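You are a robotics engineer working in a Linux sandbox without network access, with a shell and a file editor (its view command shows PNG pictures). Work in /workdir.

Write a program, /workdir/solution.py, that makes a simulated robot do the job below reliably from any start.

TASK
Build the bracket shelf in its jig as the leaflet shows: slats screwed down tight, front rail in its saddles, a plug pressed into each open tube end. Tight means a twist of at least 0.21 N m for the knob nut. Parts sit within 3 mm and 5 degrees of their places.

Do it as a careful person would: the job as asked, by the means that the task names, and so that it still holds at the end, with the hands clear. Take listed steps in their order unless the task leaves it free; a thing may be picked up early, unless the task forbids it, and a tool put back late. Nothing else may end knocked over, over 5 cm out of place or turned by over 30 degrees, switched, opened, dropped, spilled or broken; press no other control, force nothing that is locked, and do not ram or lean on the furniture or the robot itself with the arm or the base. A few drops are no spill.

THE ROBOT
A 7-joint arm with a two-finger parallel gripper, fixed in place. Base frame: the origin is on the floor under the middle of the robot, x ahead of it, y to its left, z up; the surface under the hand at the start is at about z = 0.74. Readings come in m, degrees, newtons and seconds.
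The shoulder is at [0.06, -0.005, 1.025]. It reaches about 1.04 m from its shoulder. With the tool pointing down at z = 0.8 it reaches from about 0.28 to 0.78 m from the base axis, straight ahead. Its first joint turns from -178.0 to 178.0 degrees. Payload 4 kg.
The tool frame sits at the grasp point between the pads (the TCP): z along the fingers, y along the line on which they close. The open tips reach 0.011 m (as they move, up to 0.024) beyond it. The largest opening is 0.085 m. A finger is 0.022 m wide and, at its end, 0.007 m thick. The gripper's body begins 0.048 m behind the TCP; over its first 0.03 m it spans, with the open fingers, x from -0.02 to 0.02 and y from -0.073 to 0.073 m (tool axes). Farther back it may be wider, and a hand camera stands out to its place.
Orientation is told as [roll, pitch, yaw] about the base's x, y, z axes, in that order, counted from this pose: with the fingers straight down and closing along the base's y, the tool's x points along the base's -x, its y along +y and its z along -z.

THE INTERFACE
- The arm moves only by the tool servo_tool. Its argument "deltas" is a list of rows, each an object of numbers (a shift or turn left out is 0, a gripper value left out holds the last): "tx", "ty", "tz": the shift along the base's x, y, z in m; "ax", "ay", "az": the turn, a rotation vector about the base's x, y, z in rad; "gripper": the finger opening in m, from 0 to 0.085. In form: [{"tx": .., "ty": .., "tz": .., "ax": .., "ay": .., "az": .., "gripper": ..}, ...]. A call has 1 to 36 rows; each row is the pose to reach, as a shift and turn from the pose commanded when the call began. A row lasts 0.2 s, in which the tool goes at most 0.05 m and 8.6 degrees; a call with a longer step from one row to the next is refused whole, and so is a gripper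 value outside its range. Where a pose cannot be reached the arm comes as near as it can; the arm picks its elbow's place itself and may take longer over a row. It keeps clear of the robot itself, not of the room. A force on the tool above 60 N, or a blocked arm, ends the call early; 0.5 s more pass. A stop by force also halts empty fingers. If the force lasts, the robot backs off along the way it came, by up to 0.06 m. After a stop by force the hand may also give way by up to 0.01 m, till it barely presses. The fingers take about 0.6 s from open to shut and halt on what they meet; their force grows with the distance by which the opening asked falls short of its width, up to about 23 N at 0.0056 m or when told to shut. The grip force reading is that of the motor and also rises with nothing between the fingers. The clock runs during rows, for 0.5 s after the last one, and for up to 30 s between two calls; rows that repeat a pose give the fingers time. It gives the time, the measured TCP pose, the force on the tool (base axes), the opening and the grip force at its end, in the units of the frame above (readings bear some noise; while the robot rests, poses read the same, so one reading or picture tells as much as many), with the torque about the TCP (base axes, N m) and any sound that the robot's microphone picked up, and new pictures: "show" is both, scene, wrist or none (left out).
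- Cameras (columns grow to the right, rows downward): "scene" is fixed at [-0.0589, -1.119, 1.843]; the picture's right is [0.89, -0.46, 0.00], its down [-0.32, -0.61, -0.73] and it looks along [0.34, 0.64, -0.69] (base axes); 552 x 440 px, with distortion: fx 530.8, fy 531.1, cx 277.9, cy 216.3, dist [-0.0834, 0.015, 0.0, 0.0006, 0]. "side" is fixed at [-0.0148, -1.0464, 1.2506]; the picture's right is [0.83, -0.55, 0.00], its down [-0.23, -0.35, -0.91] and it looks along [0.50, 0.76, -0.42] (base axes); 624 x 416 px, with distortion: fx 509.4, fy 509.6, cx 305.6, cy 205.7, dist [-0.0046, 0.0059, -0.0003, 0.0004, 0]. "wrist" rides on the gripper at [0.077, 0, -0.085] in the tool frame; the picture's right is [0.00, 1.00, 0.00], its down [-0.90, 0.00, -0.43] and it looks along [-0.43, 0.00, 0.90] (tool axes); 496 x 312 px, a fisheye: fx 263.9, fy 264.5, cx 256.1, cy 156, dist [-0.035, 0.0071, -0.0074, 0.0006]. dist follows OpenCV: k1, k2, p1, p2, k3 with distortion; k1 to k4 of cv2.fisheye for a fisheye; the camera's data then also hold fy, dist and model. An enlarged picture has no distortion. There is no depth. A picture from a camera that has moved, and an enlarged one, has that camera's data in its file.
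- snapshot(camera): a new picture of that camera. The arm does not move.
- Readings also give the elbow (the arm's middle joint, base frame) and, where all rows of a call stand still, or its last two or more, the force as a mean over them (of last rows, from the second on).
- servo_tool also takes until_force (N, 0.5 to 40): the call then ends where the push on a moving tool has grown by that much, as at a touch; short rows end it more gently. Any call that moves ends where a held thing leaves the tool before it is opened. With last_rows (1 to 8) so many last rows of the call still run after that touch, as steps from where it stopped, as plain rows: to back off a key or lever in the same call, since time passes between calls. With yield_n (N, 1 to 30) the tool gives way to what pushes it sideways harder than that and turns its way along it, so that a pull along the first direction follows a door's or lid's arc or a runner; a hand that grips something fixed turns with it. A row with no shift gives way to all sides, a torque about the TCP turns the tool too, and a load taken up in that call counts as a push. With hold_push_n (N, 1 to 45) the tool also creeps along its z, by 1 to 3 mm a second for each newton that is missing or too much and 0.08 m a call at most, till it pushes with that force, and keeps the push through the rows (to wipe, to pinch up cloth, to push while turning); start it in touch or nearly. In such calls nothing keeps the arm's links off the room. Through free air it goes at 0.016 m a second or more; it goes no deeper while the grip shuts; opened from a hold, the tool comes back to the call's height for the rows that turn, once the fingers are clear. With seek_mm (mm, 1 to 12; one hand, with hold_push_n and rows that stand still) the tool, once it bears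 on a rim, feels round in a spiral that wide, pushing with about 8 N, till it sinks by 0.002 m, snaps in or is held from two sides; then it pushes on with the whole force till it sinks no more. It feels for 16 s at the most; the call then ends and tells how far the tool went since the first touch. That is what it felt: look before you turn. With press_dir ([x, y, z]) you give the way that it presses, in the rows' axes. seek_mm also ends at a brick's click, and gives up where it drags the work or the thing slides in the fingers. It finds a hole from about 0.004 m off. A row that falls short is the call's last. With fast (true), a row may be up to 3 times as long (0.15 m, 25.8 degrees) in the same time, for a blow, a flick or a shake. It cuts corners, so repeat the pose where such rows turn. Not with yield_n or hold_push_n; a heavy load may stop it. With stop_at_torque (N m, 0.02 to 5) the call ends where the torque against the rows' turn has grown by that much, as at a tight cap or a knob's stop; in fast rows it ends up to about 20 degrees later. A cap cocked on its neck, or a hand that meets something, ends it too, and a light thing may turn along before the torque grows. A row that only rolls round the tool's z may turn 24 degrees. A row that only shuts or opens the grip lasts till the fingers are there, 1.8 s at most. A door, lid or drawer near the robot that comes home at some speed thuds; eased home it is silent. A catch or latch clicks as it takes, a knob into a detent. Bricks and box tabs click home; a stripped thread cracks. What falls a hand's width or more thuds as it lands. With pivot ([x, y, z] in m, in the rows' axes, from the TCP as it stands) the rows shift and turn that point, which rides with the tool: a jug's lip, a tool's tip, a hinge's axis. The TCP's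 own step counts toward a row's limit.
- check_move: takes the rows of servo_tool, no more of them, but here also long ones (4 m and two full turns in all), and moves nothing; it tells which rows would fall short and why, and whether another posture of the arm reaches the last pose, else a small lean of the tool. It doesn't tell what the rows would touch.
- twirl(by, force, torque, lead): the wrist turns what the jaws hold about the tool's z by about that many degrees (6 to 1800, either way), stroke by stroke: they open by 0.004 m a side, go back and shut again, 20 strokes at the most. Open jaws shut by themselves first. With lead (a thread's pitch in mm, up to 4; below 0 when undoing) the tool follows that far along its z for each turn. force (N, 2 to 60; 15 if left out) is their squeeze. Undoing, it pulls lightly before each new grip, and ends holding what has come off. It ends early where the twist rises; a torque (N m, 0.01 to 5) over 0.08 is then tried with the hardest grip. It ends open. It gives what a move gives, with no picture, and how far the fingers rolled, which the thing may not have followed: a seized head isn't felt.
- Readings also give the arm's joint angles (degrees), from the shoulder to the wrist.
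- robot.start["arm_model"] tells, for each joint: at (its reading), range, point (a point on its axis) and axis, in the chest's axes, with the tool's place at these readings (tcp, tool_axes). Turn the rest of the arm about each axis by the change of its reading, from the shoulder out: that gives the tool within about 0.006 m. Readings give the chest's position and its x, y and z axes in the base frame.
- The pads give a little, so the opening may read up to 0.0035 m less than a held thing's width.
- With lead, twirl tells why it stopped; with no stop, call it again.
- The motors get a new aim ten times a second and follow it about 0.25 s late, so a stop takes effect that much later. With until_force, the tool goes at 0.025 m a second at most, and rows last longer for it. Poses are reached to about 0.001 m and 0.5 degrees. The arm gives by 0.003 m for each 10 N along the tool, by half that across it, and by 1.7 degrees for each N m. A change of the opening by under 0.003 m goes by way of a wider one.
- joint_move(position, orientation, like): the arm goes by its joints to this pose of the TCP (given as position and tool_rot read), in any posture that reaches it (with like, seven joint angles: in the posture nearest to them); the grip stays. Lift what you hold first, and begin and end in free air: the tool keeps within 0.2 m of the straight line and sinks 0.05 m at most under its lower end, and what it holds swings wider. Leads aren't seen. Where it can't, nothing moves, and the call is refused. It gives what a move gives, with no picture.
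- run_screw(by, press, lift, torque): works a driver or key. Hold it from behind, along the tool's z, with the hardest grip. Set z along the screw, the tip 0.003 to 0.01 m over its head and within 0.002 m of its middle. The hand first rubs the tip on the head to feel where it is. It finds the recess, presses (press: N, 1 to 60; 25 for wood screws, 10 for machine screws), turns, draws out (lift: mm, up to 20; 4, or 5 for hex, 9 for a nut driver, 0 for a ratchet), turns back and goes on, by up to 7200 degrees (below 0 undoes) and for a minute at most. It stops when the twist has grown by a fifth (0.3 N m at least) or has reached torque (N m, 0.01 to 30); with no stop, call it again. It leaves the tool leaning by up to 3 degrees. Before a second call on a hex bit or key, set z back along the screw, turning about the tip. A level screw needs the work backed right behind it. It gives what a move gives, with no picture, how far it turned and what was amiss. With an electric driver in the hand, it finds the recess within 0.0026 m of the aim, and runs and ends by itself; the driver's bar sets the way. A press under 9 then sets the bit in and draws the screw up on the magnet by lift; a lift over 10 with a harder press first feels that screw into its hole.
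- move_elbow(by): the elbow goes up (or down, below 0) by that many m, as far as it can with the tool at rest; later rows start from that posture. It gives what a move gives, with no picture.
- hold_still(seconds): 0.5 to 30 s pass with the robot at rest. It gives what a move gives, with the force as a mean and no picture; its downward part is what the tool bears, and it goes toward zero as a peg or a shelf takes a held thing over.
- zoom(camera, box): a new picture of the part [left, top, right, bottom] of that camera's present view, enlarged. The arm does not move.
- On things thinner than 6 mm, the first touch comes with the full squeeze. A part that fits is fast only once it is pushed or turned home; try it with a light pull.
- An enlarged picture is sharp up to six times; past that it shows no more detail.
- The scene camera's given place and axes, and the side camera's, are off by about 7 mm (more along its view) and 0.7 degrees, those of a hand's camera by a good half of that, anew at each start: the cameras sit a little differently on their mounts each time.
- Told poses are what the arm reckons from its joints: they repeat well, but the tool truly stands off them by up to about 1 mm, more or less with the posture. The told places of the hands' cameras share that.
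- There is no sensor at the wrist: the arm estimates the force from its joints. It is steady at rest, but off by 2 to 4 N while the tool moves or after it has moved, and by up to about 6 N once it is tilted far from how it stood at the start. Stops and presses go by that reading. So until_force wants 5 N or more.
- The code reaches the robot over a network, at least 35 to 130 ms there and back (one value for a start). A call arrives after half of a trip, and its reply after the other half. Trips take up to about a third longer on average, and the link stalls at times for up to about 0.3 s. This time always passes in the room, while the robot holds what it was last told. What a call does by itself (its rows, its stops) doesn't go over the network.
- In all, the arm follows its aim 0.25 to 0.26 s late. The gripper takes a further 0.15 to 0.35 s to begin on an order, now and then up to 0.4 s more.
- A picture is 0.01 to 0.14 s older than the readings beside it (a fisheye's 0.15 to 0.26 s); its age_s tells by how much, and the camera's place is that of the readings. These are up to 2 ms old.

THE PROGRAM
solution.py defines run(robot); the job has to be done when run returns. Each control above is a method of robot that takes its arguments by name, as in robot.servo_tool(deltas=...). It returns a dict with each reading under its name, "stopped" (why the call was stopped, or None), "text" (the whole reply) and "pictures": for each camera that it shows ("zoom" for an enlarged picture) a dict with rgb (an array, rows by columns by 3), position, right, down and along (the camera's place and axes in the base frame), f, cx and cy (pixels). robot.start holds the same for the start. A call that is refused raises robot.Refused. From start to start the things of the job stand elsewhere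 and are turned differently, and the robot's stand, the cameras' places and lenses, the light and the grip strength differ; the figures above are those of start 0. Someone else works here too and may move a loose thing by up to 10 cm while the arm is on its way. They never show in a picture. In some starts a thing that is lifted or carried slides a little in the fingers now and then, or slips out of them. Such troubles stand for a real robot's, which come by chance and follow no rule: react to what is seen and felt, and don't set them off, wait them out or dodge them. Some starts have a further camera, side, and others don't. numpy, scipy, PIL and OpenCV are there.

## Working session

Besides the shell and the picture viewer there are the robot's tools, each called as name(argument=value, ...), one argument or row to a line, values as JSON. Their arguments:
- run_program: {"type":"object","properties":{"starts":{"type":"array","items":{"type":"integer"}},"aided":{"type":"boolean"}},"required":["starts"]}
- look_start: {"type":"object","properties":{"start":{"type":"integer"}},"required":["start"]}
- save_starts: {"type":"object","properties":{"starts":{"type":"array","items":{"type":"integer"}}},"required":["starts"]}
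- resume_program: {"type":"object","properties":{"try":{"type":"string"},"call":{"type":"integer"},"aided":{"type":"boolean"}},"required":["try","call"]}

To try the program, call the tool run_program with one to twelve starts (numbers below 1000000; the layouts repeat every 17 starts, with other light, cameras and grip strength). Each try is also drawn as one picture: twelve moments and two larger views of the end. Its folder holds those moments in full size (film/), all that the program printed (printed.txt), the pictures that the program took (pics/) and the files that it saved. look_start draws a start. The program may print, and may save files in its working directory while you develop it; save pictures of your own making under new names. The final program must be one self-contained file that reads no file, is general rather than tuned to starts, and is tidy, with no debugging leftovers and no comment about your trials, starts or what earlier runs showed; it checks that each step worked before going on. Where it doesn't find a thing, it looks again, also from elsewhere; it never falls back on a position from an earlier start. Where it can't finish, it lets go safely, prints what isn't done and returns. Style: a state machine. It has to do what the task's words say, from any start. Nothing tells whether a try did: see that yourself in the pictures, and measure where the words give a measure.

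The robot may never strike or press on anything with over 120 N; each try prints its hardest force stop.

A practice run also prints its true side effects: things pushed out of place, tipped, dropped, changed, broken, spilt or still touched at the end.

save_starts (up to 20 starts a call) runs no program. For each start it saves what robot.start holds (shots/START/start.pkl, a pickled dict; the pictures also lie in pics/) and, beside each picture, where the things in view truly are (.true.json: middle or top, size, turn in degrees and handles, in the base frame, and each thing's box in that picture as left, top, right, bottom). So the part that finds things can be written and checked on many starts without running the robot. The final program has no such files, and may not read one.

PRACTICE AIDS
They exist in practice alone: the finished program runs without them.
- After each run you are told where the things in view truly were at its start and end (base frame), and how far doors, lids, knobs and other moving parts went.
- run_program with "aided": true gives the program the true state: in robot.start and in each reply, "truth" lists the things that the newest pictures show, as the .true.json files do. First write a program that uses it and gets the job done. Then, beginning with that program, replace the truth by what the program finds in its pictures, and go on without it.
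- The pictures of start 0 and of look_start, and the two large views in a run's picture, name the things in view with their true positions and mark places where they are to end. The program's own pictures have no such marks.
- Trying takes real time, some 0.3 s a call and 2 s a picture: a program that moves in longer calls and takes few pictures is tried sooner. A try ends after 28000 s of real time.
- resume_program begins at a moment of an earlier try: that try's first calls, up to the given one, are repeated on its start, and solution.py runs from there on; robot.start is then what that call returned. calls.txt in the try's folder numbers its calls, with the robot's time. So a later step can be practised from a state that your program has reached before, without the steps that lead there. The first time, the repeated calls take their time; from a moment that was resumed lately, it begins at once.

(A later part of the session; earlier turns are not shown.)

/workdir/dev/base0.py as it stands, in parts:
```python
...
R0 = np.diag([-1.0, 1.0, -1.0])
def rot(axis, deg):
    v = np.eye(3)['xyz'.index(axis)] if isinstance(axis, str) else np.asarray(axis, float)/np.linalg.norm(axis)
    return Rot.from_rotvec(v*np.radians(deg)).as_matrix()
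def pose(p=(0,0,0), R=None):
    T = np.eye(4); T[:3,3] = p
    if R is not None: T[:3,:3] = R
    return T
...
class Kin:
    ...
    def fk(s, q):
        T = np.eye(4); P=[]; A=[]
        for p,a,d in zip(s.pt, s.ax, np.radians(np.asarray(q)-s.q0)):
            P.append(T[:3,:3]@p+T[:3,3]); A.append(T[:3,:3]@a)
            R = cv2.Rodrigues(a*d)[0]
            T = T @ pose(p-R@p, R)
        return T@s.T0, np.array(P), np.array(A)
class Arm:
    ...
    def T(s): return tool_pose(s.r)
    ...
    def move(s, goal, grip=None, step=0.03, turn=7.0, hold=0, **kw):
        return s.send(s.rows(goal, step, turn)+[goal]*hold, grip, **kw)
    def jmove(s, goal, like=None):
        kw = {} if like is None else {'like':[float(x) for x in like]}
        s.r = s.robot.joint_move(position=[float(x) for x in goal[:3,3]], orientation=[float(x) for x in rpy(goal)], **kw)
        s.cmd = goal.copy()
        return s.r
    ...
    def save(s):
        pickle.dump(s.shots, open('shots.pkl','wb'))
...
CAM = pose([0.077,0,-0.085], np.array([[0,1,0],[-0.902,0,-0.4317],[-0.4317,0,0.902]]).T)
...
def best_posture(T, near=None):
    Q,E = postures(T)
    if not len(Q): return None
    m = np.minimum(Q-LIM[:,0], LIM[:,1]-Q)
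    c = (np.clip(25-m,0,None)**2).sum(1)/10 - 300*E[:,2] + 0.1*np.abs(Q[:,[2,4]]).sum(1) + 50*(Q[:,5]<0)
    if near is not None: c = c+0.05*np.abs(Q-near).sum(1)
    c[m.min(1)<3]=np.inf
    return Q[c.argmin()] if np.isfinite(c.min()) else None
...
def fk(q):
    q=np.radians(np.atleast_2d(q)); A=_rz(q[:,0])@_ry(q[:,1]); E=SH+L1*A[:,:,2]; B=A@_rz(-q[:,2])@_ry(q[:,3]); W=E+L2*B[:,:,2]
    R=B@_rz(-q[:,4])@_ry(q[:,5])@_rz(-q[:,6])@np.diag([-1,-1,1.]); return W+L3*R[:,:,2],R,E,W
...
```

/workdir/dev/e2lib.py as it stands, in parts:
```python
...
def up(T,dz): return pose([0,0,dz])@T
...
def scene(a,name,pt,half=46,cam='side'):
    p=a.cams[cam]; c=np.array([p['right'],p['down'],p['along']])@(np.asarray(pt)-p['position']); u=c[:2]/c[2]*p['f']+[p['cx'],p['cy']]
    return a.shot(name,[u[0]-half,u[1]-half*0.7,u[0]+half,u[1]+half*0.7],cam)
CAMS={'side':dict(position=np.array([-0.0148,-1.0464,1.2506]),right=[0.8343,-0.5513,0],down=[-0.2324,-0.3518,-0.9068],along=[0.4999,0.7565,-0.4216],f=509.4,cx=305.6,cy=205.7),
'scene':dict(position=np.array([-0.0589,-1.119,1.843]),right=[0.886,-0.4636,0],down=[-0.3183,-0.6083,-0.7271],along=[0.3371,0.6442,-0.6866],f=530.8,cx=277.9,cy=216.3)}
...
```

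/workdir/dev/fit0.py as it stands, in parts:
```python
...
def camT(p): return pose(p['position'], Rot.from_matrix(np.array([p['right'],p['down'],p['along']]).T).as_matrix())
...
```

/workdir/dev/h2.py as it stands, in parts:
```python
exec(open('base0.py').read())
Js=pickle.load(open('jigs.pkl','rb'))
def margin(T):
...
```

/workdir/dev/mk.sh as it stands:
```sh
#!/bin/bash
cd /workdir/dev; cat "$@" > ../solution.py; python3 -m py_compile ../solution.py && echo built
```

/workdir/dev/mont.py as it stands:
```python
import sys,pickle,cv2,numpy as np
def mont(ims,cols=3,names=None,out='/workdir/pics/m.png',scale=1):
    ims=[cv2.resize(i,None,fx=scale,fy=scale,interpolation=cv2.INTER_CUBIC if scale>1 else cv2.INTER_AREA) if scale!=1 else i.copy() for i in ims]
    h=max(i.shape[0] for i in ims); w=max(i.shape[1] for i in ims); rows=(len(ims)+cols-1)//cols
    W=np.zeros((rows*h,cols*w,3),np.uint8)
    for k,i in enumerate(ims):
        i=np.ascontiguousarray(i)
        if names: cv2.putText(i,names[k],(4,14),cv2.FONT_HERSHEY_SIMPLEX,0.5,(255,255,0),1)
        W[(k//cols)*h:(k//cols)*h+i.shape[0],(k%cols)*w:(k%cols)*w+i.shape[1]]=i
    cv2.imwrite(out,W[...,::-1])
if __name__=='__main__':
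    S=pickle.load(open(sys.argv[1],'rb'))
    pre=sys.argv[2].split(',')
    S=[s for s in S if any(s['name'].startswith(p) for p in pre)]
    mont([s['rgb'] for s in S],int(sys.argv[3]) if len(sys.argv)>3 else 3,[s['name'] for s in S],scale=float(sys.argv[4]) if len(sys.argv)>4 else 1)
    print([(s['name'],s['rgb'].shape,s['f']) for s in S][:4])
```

```bash
cd /workdir; r=$(ls -d runs/* | tail -1); grep -v swing $r/printed.txt | cut -c1-210; python3 dev/mont.py $r/shots.pkl pl,sd 5 0.7
```

```text
rest t 27.4 p [0.3903, -0.2348, 0.9465] [ 0.6  0.5 -0.1] F [-0.4, -1.4, -3.1] w 0.0248 22.5 stopped in row 5: the force on the tool changed by as much as was asked; the commanded pose now lies on the row's line
in t 50.7 p [0.4414, 0.0074, 0.9677] [-2.  -0.2 13.3] F [0.9, 1.2, -4.7] w 0.0248 23.7 
down t 52.1 p [0.4428, 0.0075, 0.9549] [-0.6 -0.1  0.5] F [-2.0, 0.2, 0.4] w 0.0248 23.2 
open t 53.7 p [0.4425, 0.0075, 0.9549]  F [0.7, 0.8, -0.5] w 0.0448 0.0 
rest t 84.9 p [0.3904, -0.2338, 0.9463] [ 0.7  1.5 -0.3] F [-1.7, -1.5, -2.9] w 0.0248 22.9 stopped in row 5: the force on the tool changed by as much as was asked; the commanded pose now lies on the row's line
in t 112.1 p [0.4417, -0.2122, 0.9677] [-1.9  0.2 13.3] F [-1.9, 1.4, -5.0] w 0.0248 23.1 
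down t 113.5 p [0.4426, -0.2121, 0.9559] [-1.   0.3  1.5] F [-5.7, 2.5, 2.6] w 0.0248 22.7 
open t 115.1 p [0.4427, -0.2121, 0.9562]  F [0.0, 3.0, 1.7] w 0.0448 0.0 
MARK brackets
grip t 132.7 p [0.4604, 0.4089, 0.7919]  F [-3.9, -32.0, 20.9] w 0.0253 22.5 stops so far: 1, the hardest at 60 N
d0.014 t 145.8 p [0.5197, 0.0086, 0.9915] [ 0.3  0.9 14.1] F [-0.5, 1.4, 0.3] w 0.0253 23.3 stops so far: 2, the hardest at 60 N
d0.011 t 147.1 p [0.5197, 0.0086, 0.9882] [ 0.3  0.9 10.8] F [-1.0, 1.8, 0.4] w 0.0253 22.8 stops so far: 2, the hardest at 60 N
d0.008 t 148.5 p [0.52, 0.0086, 0.986] [0.6 0.9 8.6] F [-1.6, 2.6, 0.3] w 0.0248 23.1 stops so far: 2, the hardest at 60 N
d0.005 t 149.8 p [0.5203, 0.0084, 0.9844] [0.9 0.7 7. ] F [-1.1, 2.5, 2.6] w 0.0253 22.4 stops so far: 2, the hardest at 60 N
d0.002 t 151.2 p [0.5219, 0.0085, 0.9813] [2.5 0.8 3.9] F [2.4, 1.9, 2.1] w 0.0248 22.7 stops so far: 2, the hardest at 60 N
d-0.001 t 152.6 p [0.5225, 0.0083, 0.9798] [3.1 0.6 2.4] F [3.8, 1.5, 5.0] w 0.0248 22.6 stops so far: 2, the hardest at 60 N
d-0.004 t 153.9 p [0.5236, 0.0082, 0.9778] [4.2 0.5 0.4] F [5.0, 2.4, 7.6] w 0.0248 22.8 stops so far: 2, the hardest at 60 N
d-0.007 t 155.3 p [0.5246, 0.0082, 0.9762] [ 5.2  0.5 -1.2] F [7.1, 3.1, 8.5] w 0.0248 22.9 stops so far: 2, the hardest at 60 N
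press t 161.2 p [0.5198, 0.0079, 0.9762] [ 0.4  0.2 -1.2] F [-1.0, 2.2, 9.6] w 0.0 13.2 stops so far: 2, the hardest at 60 N
press t 161.9 p [0.5198, 0.0079, 0.9762] [ 0.4  0.2 -1.2] F [-0.8, 2.3, 9.4] w 0.0 12.8 stops so far: 2, the hardest at 60 N
grip t 175.5 p [0.4586, 0.3699, 0.7866]  F [-0.1, 1.3, 1.1] w 0.0253 23.1 stops so far: 2, the hardest at 60 N
d0.014 t 190.7 p [0.5199, -0.2132, 0.9926] [ 0.3 -0.9 15.2] F [-2.0, 1.5, 3.6] w 0.0253 22.8 stops so far: 2, the hardest at 60 N
d0.011 t 192.0 p [0.5199, -0.2133, 0.9925] [ 0.3 -1.  15.1] F [-2.6, 1.9, 6.8] w 0.0253 22.8 stops so far: 2, the hardest at 60 N
d0.008 t 193.4 p [0.52, -0.2134, 0.9925] [ 0.4 -1.1 15.1] F [-3.5, 2.0, 11.1] w 0.0253 22.8 stops so far: 2, the hardest at 60 N
d0.005 t 194.7 p [0.5199, -0.2133, 0.9923] [ 0.3 -1.  14.9] F [-3.8, 1.5, 15.3] w 0.0253 22.8 stops so far: 2, the hardest at 60 N
d0.002 t 196.1 p [0.5202, -0.2132, 0.9913] [ 0.6 -0.9 13.9] F [-3.9, 2.4, 18.7] w 0.0248 23.1 stops so far: 2, the hardest at 60 N
d-0.001 t 197.5 p [0.52, -0.2132, 0.9887] [ 0.4 -0.9 11.3] F [-4.3, 2.7, 19.4] w 0.0253 23.3 stops so far: 2, the hardest at 60 N
d-0.004 t 198.8 p [0.5195, -0.2128, 0.9852] [-0.1 -0.5  7.8] F [-5.9, 4.4, 18.7] w 0.0253 22.6 stops so far: 2, the hardest at 60 N
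d-0.007 t 200.2 p [0.5179, -0.2127, 0.9776] [-1.7 -0.4  0.2] F [-6.8, 4.4, 12.9] w 0.0248 22.4 stops so far: 2, the hardest at 60 N
press t 206.1 p [0.5206, -0.2134, 0.9998] [ 1.  -1.1 22.4] F [-2.2, 1.3, 0.5] w 0.0 13.1 stops so far: 2, the hardest at 60 N | stopped in row 5: the force on the tool changed by as much as was asked; the comma
press t 208.3 p [0.5205, -0.2132, 0.9996] [ 0.9 -0.9 22.2] F [-1.5, 0.4, 3.7] w 0.0 13.1 stops so far: 2, the hardest at 60 N | stopped in row 7: the force on the tool changed by as much as was asked; the comma
[('pl', (496, 496, 3), 542.1), ('pl1', (496, 496, 3), 542.1), ('pl2', (496, 496, 3), 542.1), ('sd', (414, 624, 3), 5023.2)]
```

View /workdir/pics/m.png

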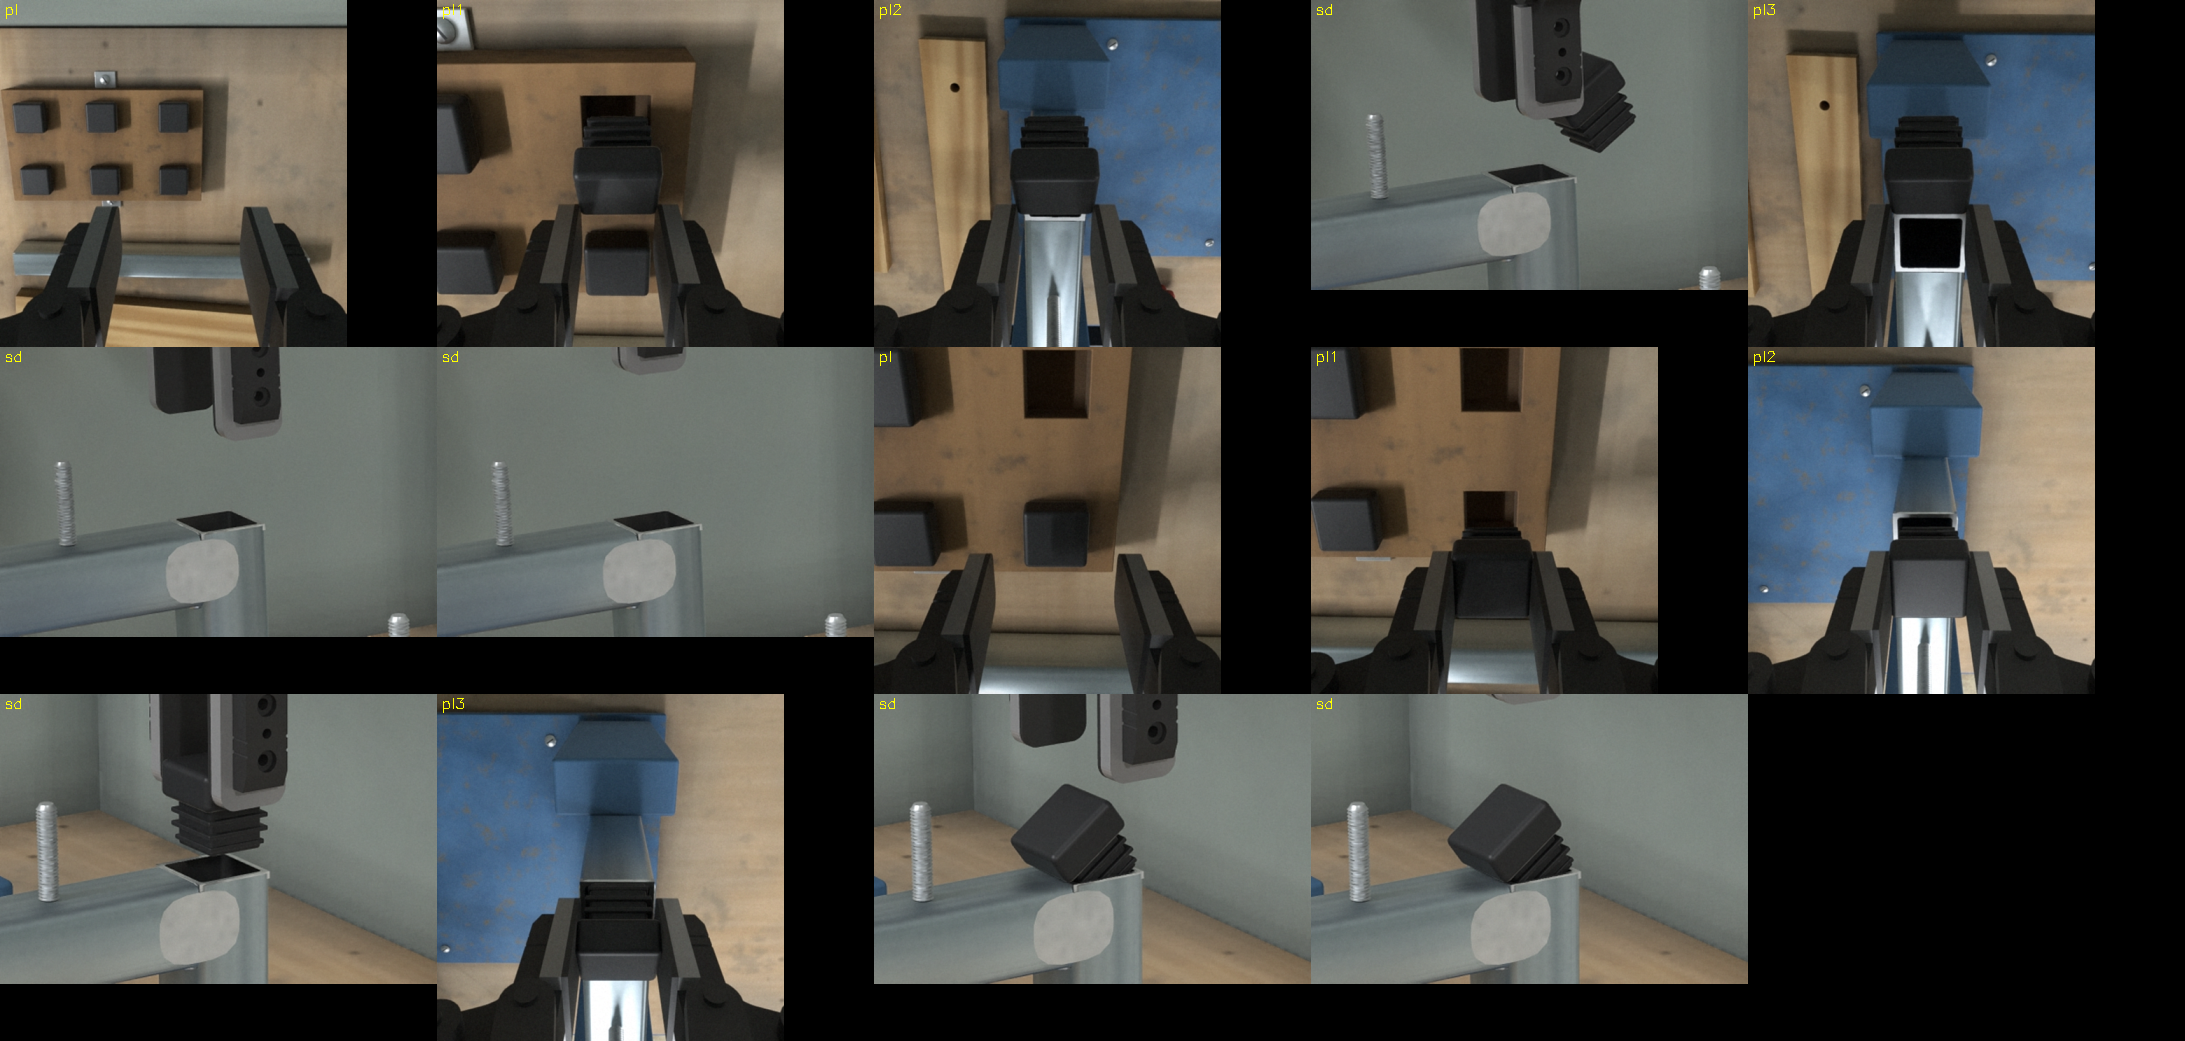

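save_starts(
  starts=[17,18,19,20,21,22,23,24,25,26,27,28,29,30,31,32,33,34,35,36],
)

```text
shots/17: start.pkl, pics/000_scene.true.json, pics/000_wrist.true.json, pics/000_side.true.json
shots/18: start.pkl, pics/000_scene.true.json, pics/000_wrist.true.json, pics/000_side.true.json
shots/19: start.pkl, pics/000_scene.true.json, pics/000_wrist.true.json, pics/000_side.true.json
shots/20: start.pkl, pics/000_scene.true.json, pics/000_wrist.true.json, pics/000_side.true.json
shots/21: start.pkl, pics/000_scene.true.json, pics/000_wrist.true.json, pics/000_side.true.json
shots/22: start.pkl, pics/000_scene.true.json, pics/000_wrist.true.json, pics/000_side.true.json
shots/23: start.pkl, pics/000_scene.true.json, pics/000_wrist.true.json, pics/000_side.true.json
shots/24: start.pkl, pics/000_scene.true.json, pics/000_wrist.true.json, pics/000_side.true.json
shots/25: start.pkl, pics/000_scene.true.json, pics/000_wrist.true.json, pics/000_side.true.json
shots/26: start.pkl, pics/000_scene.true.json, pics/000_wrist.true.json, pics/000_side.true.json
shots/27: start.pkl, pics/000_scene.true.json, pics/000_wrist.true.json, pics/000_side.true.json
shots/28: start.pkl, pics/000_scene.true.json, pics/000_wrist.true.json, pics/000_side.true.json
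shots/29: start.pkl, pics/000_scene.true.json, pics/000_wrist.true.json, pics/000_side.true.json
shots/30: start.pkl, pics/000_scene.true.json, pics/000_wrist.true.json, pics/000_side.true.json
shots/31: start.pkl, pics/000_scene.true.json, pics/000_wrist.true.json, pics/000_side.true.json
shots/32: start.pkl, pics/000_scene.true.json, pics/000_wrist.true.json, pics/000_side.true.json
shots/33: start.pkl, pics/000_scene.true.json, pics/000_wrist.true.json, pics/000_side.true.json
shots/34: start.pkl, pics/000_scene.true.json, pics/000_wrist.true.json, pics/000_side.true.json
shots/35: start.pkl, pics/000_scene.true.json, pics/000_wrist.true.json, pics/000_side.true.json
shots/36: start.pkl, pics/000_scene.true.json, pics/000_wrist.true.json, pics/000_side.true.json
```

```bash
cd /workdir/dev; python3 - <<'E'
import pickle,json,numpy as np,collections
from mont import mont
ims=[];nm=[];sz=collections.defaultdict(set)
for i in range(37):
    s=pickle.load(open(f'../shots/{i}/start.pkl','rb'))
    if i>=17: ims.append(s['pictures']['scene']['rgb']); nm.append(f"{i} {'side' in s['pictures']}")
    for t in json.load(open(f'../shots/{i}/pics/000_scene.true.json'))['things']: sz[t['name']].add(tuple(t.get('size',())))
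    if i%3==0: print(i,s['position'],{k:(p['rgb'].shape,round(p['f']),np.round(p['position'],2).tolist()) for k,p in s['pictures'].items()})
for k,v in sz.items(): print(k,list(v)[:6])
print(t)
mont(ims,5,nm,scale=0.7)
E
```

```text
0 [0.4253, -0.1762, 1.075] {'scene': ((440, 552, 3), 531, [-0.06, -1.12, 1.84]), 'wrist': ((312, 496, 3), 264, [0.35, -0.18, 1.16]), 'side': ((416, 624, 3), 509, [-0.01, -1.05, 1.25])}
3 [0.37, 0.0698, 1.1427] {'scene': ((440, 552, 3), 524, [-0.62, -0.97, 1.66]), 'wrist': ((312, 496, 3), 264, [0.29, 0.07, 1.23]), 'side': ((416, 624, 3), 449, [-0.59, -0.37, 1.34])}
6 [0.237, 0.2919, 1.1403] {'scene': ((440, 552, 3), 545, [-0.15, -1.13, 1.72]), 'wrist': ((312, 496, 3), 264, [0.16, 0.29, 1.23]), 'side': ((416, 624, 3), 539, [0.06, -0.33, 1.96])}
9 [0.2032, -0.3168, 1.175] {'scene': ((440, 552, 3), 422, [-0.67, -0.55, 1.24]), 'wrist': ((312, 496, 3), 264, [0.12, -0.32, 1.26]), 'side': ((416, 624, 3), 507, [-0.64, -0.68, 1.92])}
12 [0.215, -0.309, 1.1562] {'scene': ((440, 552, 3), 409, [-0.42, -0.88, 1.54]), 'wrist': ((312, 496, 3), 264, [0.14, -0.31, 1.24]), 'side': ((416, 624, 3), 486, [-0.03, -0.05, 1.94])}
15 [0.4554, 0.0659, 1.0857] {'scene': ((440, 552, 3), 428, [0.13, -0.67, 1.7]), 'wrist': ((312, 496, 3), 264, [0.38, 0.06, 1.17]), 'side': ((416, 624, 3), 559, [-0.31, -1.04, 1.5])}
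18 [0.366, -0.2803, 1.1749] {'scene': ((440, 552, 3), 547, [-0.46, -0.56, 2.09]), 'wrist': ((312, 496, 3), 264, [0.29, -0.28, 1.26]), 'side': ((416, 624, 3), 491, [0.17, -0.11, 1.97])}
21 [0.2687, -0.2634, 1.1263] {'scene': ((440, 552, 3), 410, [-0.48, -0.86, 1.38]), 'wrist': ((312, 496, 3), 264, [0.19, -0.27, 1.21]), 'side': ((416, 624, 3), 452, [-0.29, -0.44, 1.81])}
24 [0.4244, -0.204, 1.1284] {'scene': ((440, 552, 3), 478, [-0.5, -0.41, 1.68]), 'wrist': ((312, 496, 3), 264, [0.35, -0.2, 1.21]), 'side': ((416, 624, 3), 504, [0.51, -0.54, 1.98])}
27 [0.4528, 0.0815, 1.0905] {'scene': ((440, 552, 3), 431, [-0.5, -0.58, 1.52]), 'wrist': ((312, 496, 3), 264, [0.38, 0.08, 1.18]), 'side': ((416, 624, 3), 437, [-0.08, -0.29, 1.93])}
30 [0.2477, -0.3881, 1.0716] {'scene': ((440, 552, 3), 443, [-0.53, -0.45, 1.47]), 'wrist': ((312, 496, 3), 264, [0.17, -0.39, 1.16]), 'side': ((416, 624, 3), 559, [-0.64, -0.07, 1.93])}
33 [0.2674, -0.2646, 1.1479] {'scene': ((440, 552, 3), 415, [-0.33, -0.66, 1.68]), 'wrist': ((312, 496, 3), 264, [0.19, -0.26, 1.23]), 'side': ((416, 624, 3), 447, [-0.28, -1.17, 1.11])}
36 [0.2648, -0.2665, 1.1353] {'scene': ((440, 552, 3), 547, [-0.88, -0.5, 1.81]), 'wrist': ((312, 496, 3), 264, [0.19, -0.27, 1.22]), 'side': ((416, 624, 3), 510, [0.1, 0.01, 1.97])}
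shelf bracket [(0.025, 0.25, 0.228)]
pine slat [(0.3, 0.055, 0.015)]
front rail [(0.278, 0.025, 0.025)]
knob nut [(0.03, 0.029, 0.021)]
tube plug [(0.025, 0.025, 0.025)]
{'name': 'tube plug', 'centre': [0.656, -0.062, 0.758], 'size': [0.025, 0.025, 0.025], 'yaw': -135.0, 'tilt': 0, 'foot_top_z': [0.746, 0.771], 'box': [151, 151, 162, 158]}
```

View /workdir/pics/m.png

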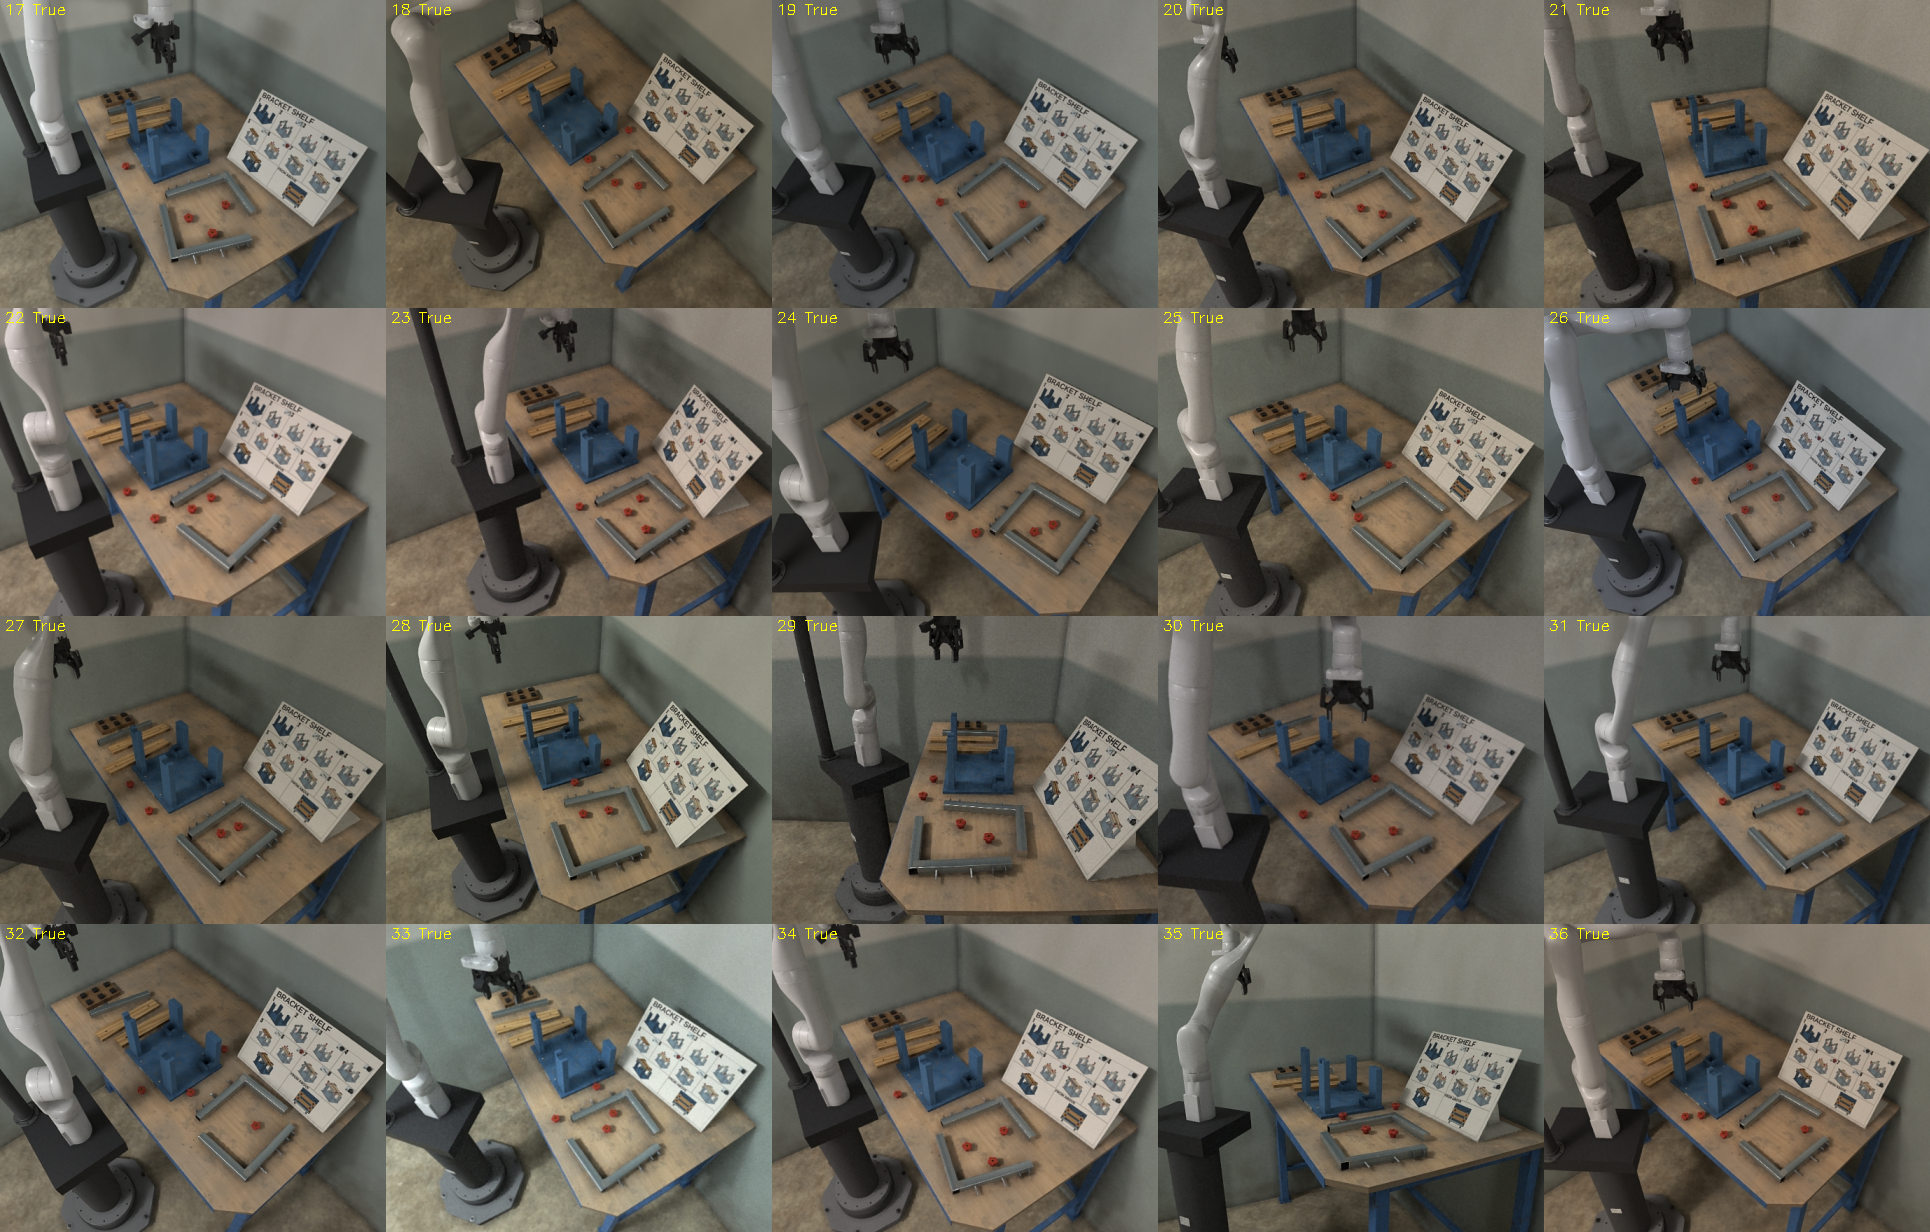

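```bash
cd /workdir/dev; cat > h3.py <<'E'
exec(open('base0.py').read())
import json
Js=pickle.load(open('jigs.pkl','rb'))
im=np.full((1000,1500,3),255,np.uint8); P=lambda x,y:(int(750-y*1000),int(500-x*1000))
cv2.rectangle(im,P(-0.2,-0.15),P(0.045,0.15),(255,0,0),2)
JT={}
for i,(x,y,yaw) in Js.items():
    yaw=round(yaw/45)*45; R=rot('z',-yaw)[:2,:2]
    th=[]
    for c in ('scene','side','wrist'):
        for t in json.load(open(f'../shots/{i}/pics/000_{c}.true.json'))['things']:
            if not any(t['centre']==u['centre'] for u in th): th.append(t)
    pl=np.array([R@(np.array(t['centre'][:2])-[x,y]) for t in th if t['name']=='tube plug'])
    o=np.array([pl[:,0].min(),pl[:,1].max()]); d=o-[-0.1815,0.528]
    JT[i]=(*(np.array([x,y])+R.T@d),yaw)
    s=f'{i} {np.round(d*1000)} '
    for t in th:
        p=R@(np.array(t['centre'][:2])-[x,y])-d
        if t['name']=='knob nut': s+=str(np.round(p*1000).astype(int)); cv2.circle(im,P(*p),15,(0,0,255),1); cv2.putText(im,str(i),P(*(p+[-0.004,0.008])),0,0.4,(0,0,0))
        elif t['name'] in('pine slat','front rail'):
            c=np.array([[a*t['size'][0]/2,b*t['size'][1]/2] for a,b in((1,1),(1,-1),(-1,-1),(-1,1))])@rot('z',t['yaw']-yaw)[:2,:2].T+p
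            cv2.polylines(im,[np.array([P(*q) for q in c])],True,(0,160,200) if 'slat' in t['name'] else (100,100,100))
        elif t['name']=='shelf bracket': cv2.circle(im,P(*p),4,(0,0,0),-1)
        elif t['name']=='tube plug': cv2.circle(im,P(*p),12,(0,0,0),1)
        else: s+=f" {t['name']} {np.round(p,3)} {t['yaw']-yaw} {t['size']}"
    b=R@(-np.array([x,y])+[0.06,0]); cv2.circle(im,P(*b),8,(0,150,0),-1)
    print(s)
pickle.dump(JT,open('jigs_true.pkl','wb'))
cv2.imwrite('../pics/m.png',im[250:])
E
python3 h3.py
```

```text
0 [ 0. -5.] [-262  -19][ -31 -366][-166 -353][-130 -439]
1 [3. 2.] [-131 -176][  81 -166][-111 -314][ -49 -375]
2 [-11. -12.] [-236 -100][-236 -230][-283  -64][  -5 -415]
3 [10. -2.] [-237 -225][-130 -359][-254 -101][ -75 -421]
4 [13.  5.] [-252 -198][ -71 -352][-136 -439][-172 -311]
5 [ -6. -15.] [-276 -123][ -51 -295][-132 -306][-250 -281]
6 [ -6. -10.] [-142 -349][ -68 -317][-130 -440][-276 -244]
7 [-12.  -7.] [-255 -227][-266 -120][-126 -362][ -64 -391]
8 [-10.  -1.] [-205 -311][-246  -28][-215 -185][  56 -170]
9 [5. 2.] [ -44 -185][ -46 -354][-172 -330][-257 -116]
10 [-11. -10.] [-251   54][-114 -324][-256 -107][ -50 -335]
11 [-17.  -4.] [ -80 -167][ -17 -332][  82 -116][-106 -313]
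12 [3. 1.] [-242  -67][-264 -182][-134 -325][ -56 -385]
13 [7. 3.] [-274 -158][-201 -334][-102 -398][  37 -176]
14 [ 1. -1.] [  89 -121][-244 -148][ -25 -184][ -39 -340]
15 [3. 2.] [-126 -170][102 -93][-254  -52][ -41 -408]
16 [-11. -30.] [ -60 -172][ -68 -301][-260 -221][-121 -342]
```

View /workdir/pics/m.png

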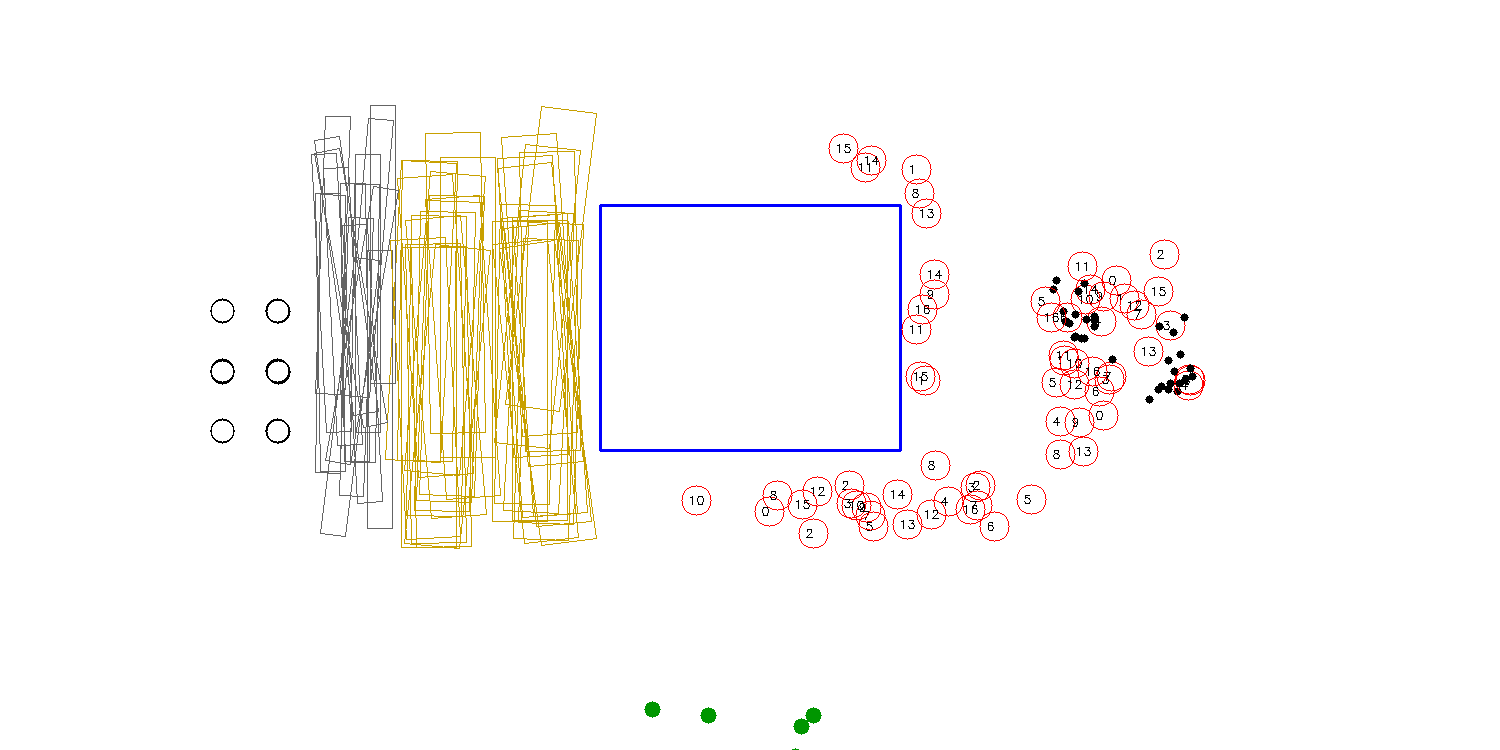

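```bash
cd /workdir/dev; python3 - <<'E'
from fit0 import *
for r in ('004','010'):
    S=[s for s in pickle.load(open(f'../runs/{r}_start0/shots.pkl','rb')) if s['cam']=='wrist']
    D=[]
    for s in S:
        C=camT(s); P=s['tool']@CAM
        D.append(np.r_[(C-P)[:3,3]*1000,np.degrees(Rot.from_matrix(P[:3,:3].T@C[:3,:3]).as_rotvec())])
    D=np.array(D); print(len(D),D.mean(0),D.std(0)); print(np.round(D[:12],2))
print({k:v for k,v in S[0].items() if k not in('rgb','tool')})
E
cat > e5.py <<'E'
def run(robot):
    a = Arm(robot); print(a.r['text'])
    a.move(up(a.cmd,0.04),grip=0.04)
    q=np.array(a.r['joint angles'])
    c=np.array([0.33,-0.50,1.0]); d=c-CAMS['side']['position']; az=np.degrees(np.arctan2(d[1],d[0]))
    for k,yaw in enumerate((az+90,az+180)):
        for w in (0.085,0.025) if k else (0.04,):
            T=pose(c,rot('z',yaw)@R0); T[:3,:3]=rot(rot('z',az+90)@[1,0,0],np.degrees(np.arctan2(-d[2],np.hypot(*d[:2]))))@T[:3,:3]
            q1=best_posture(T,q); n=int(np.ceil(np.abs(q1-q).max()/70))
            for j in range(1,n+1):
                qq=q+(q1-q)*j/n; p,R,_,_=fk(qq); t=a.r['t']; a.jmove(pose(p[0],R[0]),qq); print(np.round(qq),a.r['joint angles'],round(a.r['t']-t,1),round(np.abs(q1-q).max()/n))
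            q=q1; a.cmd=a.T; a.move(T,grip=w,hold=2)
            scene(a,'hand',(T@[0,0,-0.07,1])[:3],135); scene(a,'hand2',(T@[0,0,-0.2,1])[:3],135)
    print(a.r['text'])
    scene(a,'leaf',[0.75,-0.455,0.87],135,'scene')
    a.save()
E
sh mk.sh base0.py e2lib.py e5.py; grep -n "" ../runs/010_start0/calls.txt | sed -n '68,80p' | cut -c1-150
```

```text
22 [-0.4848 -1.0307  0.0339  0.0698  0.0123  0.0193] [0.3277 0.3277 0.1851 0.0883 0.0418 0.0762]
[[-0.49 -0.81  0.06  0.08  0.05 -0.02]
 [-0.49 -0.81  0.06  0.08  0.06 -0.03]
 [-0.51 -0.78 -0.2   0.06 -0.01  0.02]
 [-0.55 -1.19  0.06  0.09 -0.01 -0.05]
 [-0.51 -1.01 -0.14  0.04 -0.05 -0.04]
 [-0.46 -0.77  0.18  0.14 -0.04  0.02]
 [-0.11 -0.99 -0.09  0.14  0.02 -0.02]
 [-0.65 -0.76 -0.06  0.08 -0.03  0.05]
 [-0.67 -0.69  0.55  0.14  0.01  0.06]
 [-0.63 -1.42 -0.02  0.04 -0.02  0.  ]
 [-0.54 -1.33 -0.04  0.08  0.07 -0.03]
 [-0.23 -0.99  0.25  0.1   0.04 -0.01]]
12 [-1.0028 -0.7805 -0.4731 -0.0059 -0.0039 -0.0285] [0.6761 1.2159 1.379  0.2873 0.108  0.1306]
[[-0.87 -1.45  0.14  0.15  0.04  0.04]
 [-0.65 -1.1  -0.03  0.1   0.04 -0.03]
 [-0.92 -0.89  0.04  0.04  0.07  0.04]
 [-0.8  -1.03  0.    0.07 -0.02  0.  ]
 [-3.19  3.21 -5.01 -0.95 -0.33 -0.45]
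 [-0.61 -1.25 -0.11  0.09 -0.03 -0.05]
 [-0.85 -1.34 -0.17  0.07  0.03  0.05]
 [-0.86 -1.07  0.    0.11  0.09  0.02]
 [-0.92 -1.35  0.27  0.07  0.02  0.01]
 [-0.47 -1.2  -0.27  0.02 -0.06 -0.02]
 [-0.85 -0.96 -0.13  0.11  0.05  0.04]
 [-1.05 -0.93 -0.4   0.03  0.06  0.02]]
{'position': array([ 0.4803, -0.2423,  1.1094]), 'right': array([-0.2047, -0.9789,  0.0009]), 'down': array([-0.8457,  0.1773,  0.5035]), 'along': array([-0.4929,  0.1023, -0.864 ]), 'f': 322.5, 'cx': 261.6, 'cy': 228.0, 'age_s': 0.229, 'name': 'top', 'q': [-32.5, 17.7, -0.3, 88.2, 1.8, 78.6, 20.0], 'cam': 'wrist', 'grip': 0.0608, 'truth': None}
built
68:68 126.2 s zoom
69:69 131.6 s servo_tool
70:70 132.7 s servo_tool
71:71 134.7 s servo_tool
72:72 134.7 s zoom
73:73 136.2 s servo_tool
74:74 139.8 s servo_tool
75:75 141.5 s joint_move
76:76 142.7 s servo_tool
77:77 143.9 s servo_tool
78:78 143.9 s zoom
79:79 144.0 s zoom
80:80 145.8 s servo_tool
```

run_program(
  starts=[0],
)

```text
start 0: the program crashed; ended at 13 s after 7 calls; force stops 0; side effects: none; picture: runs/012_start0/film.png
truly, at the start (base frame, m): shelf bracket middle [0.448, -0.417, 0.752], turned 170.0 degrees; shelf bracket middle [0.38, -0.51, 0.752], turned 159.0 degrees; pine slat middle [0.396, 0.097, 0.747], turned -2.0 degrees; pine slat middle [0.446, 0.203, 0.747], turned -5.0 degrees; front rail middle [0.446, 0.283, 0.752], turned -1.0 degrees; knob nut middle [0.258, -0.121, 0.75], turned 43.0 degrees; knob nut middle [0.489, -0.468, 0.75], turned -84.0 degrees; knob nut middle [0.354, -0.455, 0.75], turned -56.0 degrees; knob nut middle [0.39, -0.541, 0.75], turned -108.0 degrees; tube plug middle [0.338, 0.426, 0.758], turned -90.0 degrees; tube plug middle [0.338, 0.37, 0.758], turned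 -90.0 degrees; tube plug middle [0.398, 0.426, 0.758], turned -90.0 degrees; tube plug middle [0.398, 0.37, 0.758], turned -90.0 degrees; tube plug middle [0.458, 0.426, 0.758], turned -90.0 degrees; tube plug middle [0.458, 0.37, 0.758], turned -90.0 degrees
truly, at the end (base frame, m): shelf bracket middle [0.448, -0.417, 0.752], turned 170.0 degrees; shelf bracket middle [0.38, -0.51, 0.752], turned 159.0 degrees; pine slat middle [0.396, 0.097, 0.747], turned -2.0 degrees; pine slat middle [0.446, 0.203, 0.747], turned -5.0 degrees; front rail middle [0.446, 0.283, 0.752], turned -1.0 degrees; knob nut middle [0.258, -0.121, 0.75], turned 43.0 degrees; knob nut middle [0.489, -0.468, 0.75], turned -84.0 degrees; knob nut middle [0.354, -0.455, 0.75], turned -56.0 degrees; knob nut middle [0.39, -0.541, 0.75], turned -108.0 degrees; tube plug middle [0.338, 0.426, 0.758], turned -90.0 degrees; tube plug middle [0.338, 0.37, 0.758], turned -90.0 degrees; tube plug middle [0.398, 0.426, 0.758], turned -90.0 degrees; tube plug middle [0.398, 0.37, 0.758], turned -90.0 degrees; tube plug middle [0.458, 0.426, 0.758], turned -90.0 degrees; tube plug middle [0.458, 0.37, 0.758], turned -90.0 degrees
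t: 0.0
position: [0.4253, -0.1762, 1.075]
tool_rot: [0.0, -0.2, 0.0]
ft_force: [0.0, 0.0, 0.0]
ft_torque: [0.0, 0.0, 0.0]
gripper_width: 0.0851
grip_force: 0.0
joint angles: [3.2, 14.3, 38.3, 87.3, -8.9, 81.4, -144.4]
elbow: [0.168, -0.001, 1.4319]
chest position: [-0.0001, 0.0002, 1.0248]
chest axes: [[1.0, 0.0004, 0.0], [-0.0004, 1.0, 0.0], [0.0, 0.0, 1.0]]
[-13.  20.  29.  79.  -0.  81. -92.] [-12.4, 18.8, 30.0, 80.0, -0.3, 80.7, -91.2] 3.4 53
[-30.  26.  18.  77.   8.  74. -39.] [-28.8, 25.3, 20.1, 77.8, 7.5, 73.4, -37.8] 3.4 53
[-46.  32.   8.  75.  17.  66.  15.] [-45.7, 31.7, 9.1, 75.9, 16.5, 65.8, 15.1] 3.5 53
Traceback (most recent call last):
  File "solution.py", line 167, in run
    scene(a,'hand',(T@[0,0,-0.07,1])[:3],135); scene(a,'hand2',(T@[0,0,-0.2,1])[:3],135)
                                               ~~~~~^^^^^^^^^^^^^^^^^^^^^^^^^^^^^^^^^^^^
  File "solution.py", line 146, in scene
    return a.shot(name,[u[0]-half,u[1]-half*0.7,u[0]+half,u[1]+half*0.7],cam)
           ~~~~~~^^^^^^^^^^^^^^^^^^^^^^^^^^^^^^^^^^^^^^^^^^^^^^^^^^^^^^^^^^^^
  File "solution.py", line 66, in shot
    r = s.robot.snapshot(camera=cam) if box is None else s.robot.zoom(camera=cam, box=[int(b) for b in box])
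                                                         ~~~~~~~~~~~~^^^^^^^^^^^^^^^^^^^^^^^^^^^^^^^^^^^^^^^
Refused: -72 is not a number from 0 to 416
```

```bash
cd /workdir; r=$(ls -d runs/* | tail -1); cat $r/printed.txt | cut -c1-210|head -60; python3 dev/mont.py $r/shots.pkl hand 2 1
```

```text
t: 0.0
position: [0.4253, -0.1762, 1.075]
tool_rot: [0.0, -0.2, 0.0]
ft_force: [0.0, 0.0, 0.0]
ft_torque: [0.0, 0.0, 0.0]
gripper_width: 0.0851
grip_force: 0.0
joint angles: [3.2, 14.3, 38.3, 87.3, -8.9, 81.4, -144.4]
elbow: [0.168, -0.001, 1.4319]
chest position: [-0.0001, 0.0002, 1.0248]
chest axes: [[1.0, 0.0004, 0.0], [-0.0004, 1.0, 0.0], [0.0, 0.0, 1.0]]
[-13.  20.  29.  79.  -0.  81. -92.] [-12.4, 18.8, 30.0, 80.0, -0.3, 80.7, -91.2] 3.4 53
[-30.  26.  18.  77.   8.  74. -39.] [-28.8, 25.3, 20.1, 77.8, 7.5, 73.4, -37.8] 3.4 53
[-46.  32.   8.  75.  17.  66.  15.] [-45.7, 31.7, 9.1, 75.9, 16.5, 65.8, 15.1] 3.5 53
Traceback (most recent call last):
  File "solution.py", line 167, in run
    scene(a,'hand',(T@[0,0,-0.07,1])[:3],135); scene(a,'hand2',(T@[0,0,-0.2,1])[:3],135)
                                               ~~~~~^^^^^^^^^^^^^^^^^^^^^^^^^^^^^^^^^^^^
  File "solution.py", line 146, in scene
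    return a.shot(name,[u[0]-half,u[1]-half*0.7,u[0]+half,u[1]+half*0.7],cam)
           ~~~~~~^^^^^^^^^^^^^^^^^^^^^^^^^^^^^^^^^^^^^^^^^^^^^^^^^^^^^^^^^^^^
  File "solution.py", line 66, in shot
    r = s.robot.snapshot(camera=cam) if box is None else s.robot.zoom(camera=cam, box=[int(b) for b in box])
                                                         ~~~~~~~~~~~~^^^^^^^^^^^^^^^^^^^^^^^^^^^^^^^^^^^^^^^
Refused: -72 is not a number from 0 to 416Traceback (most recent call last):
  File "/workdir/dev/mont.py", line 12, in <module>
    S=pickle.load(open(sys.argv[1],'rb'))
                  ~~~~^^^^^^^^^^^^^^^^^^
FileNotFoundError: [Errno 2] No such file or directory: 'runs/012_start0/shots.pkl'
```

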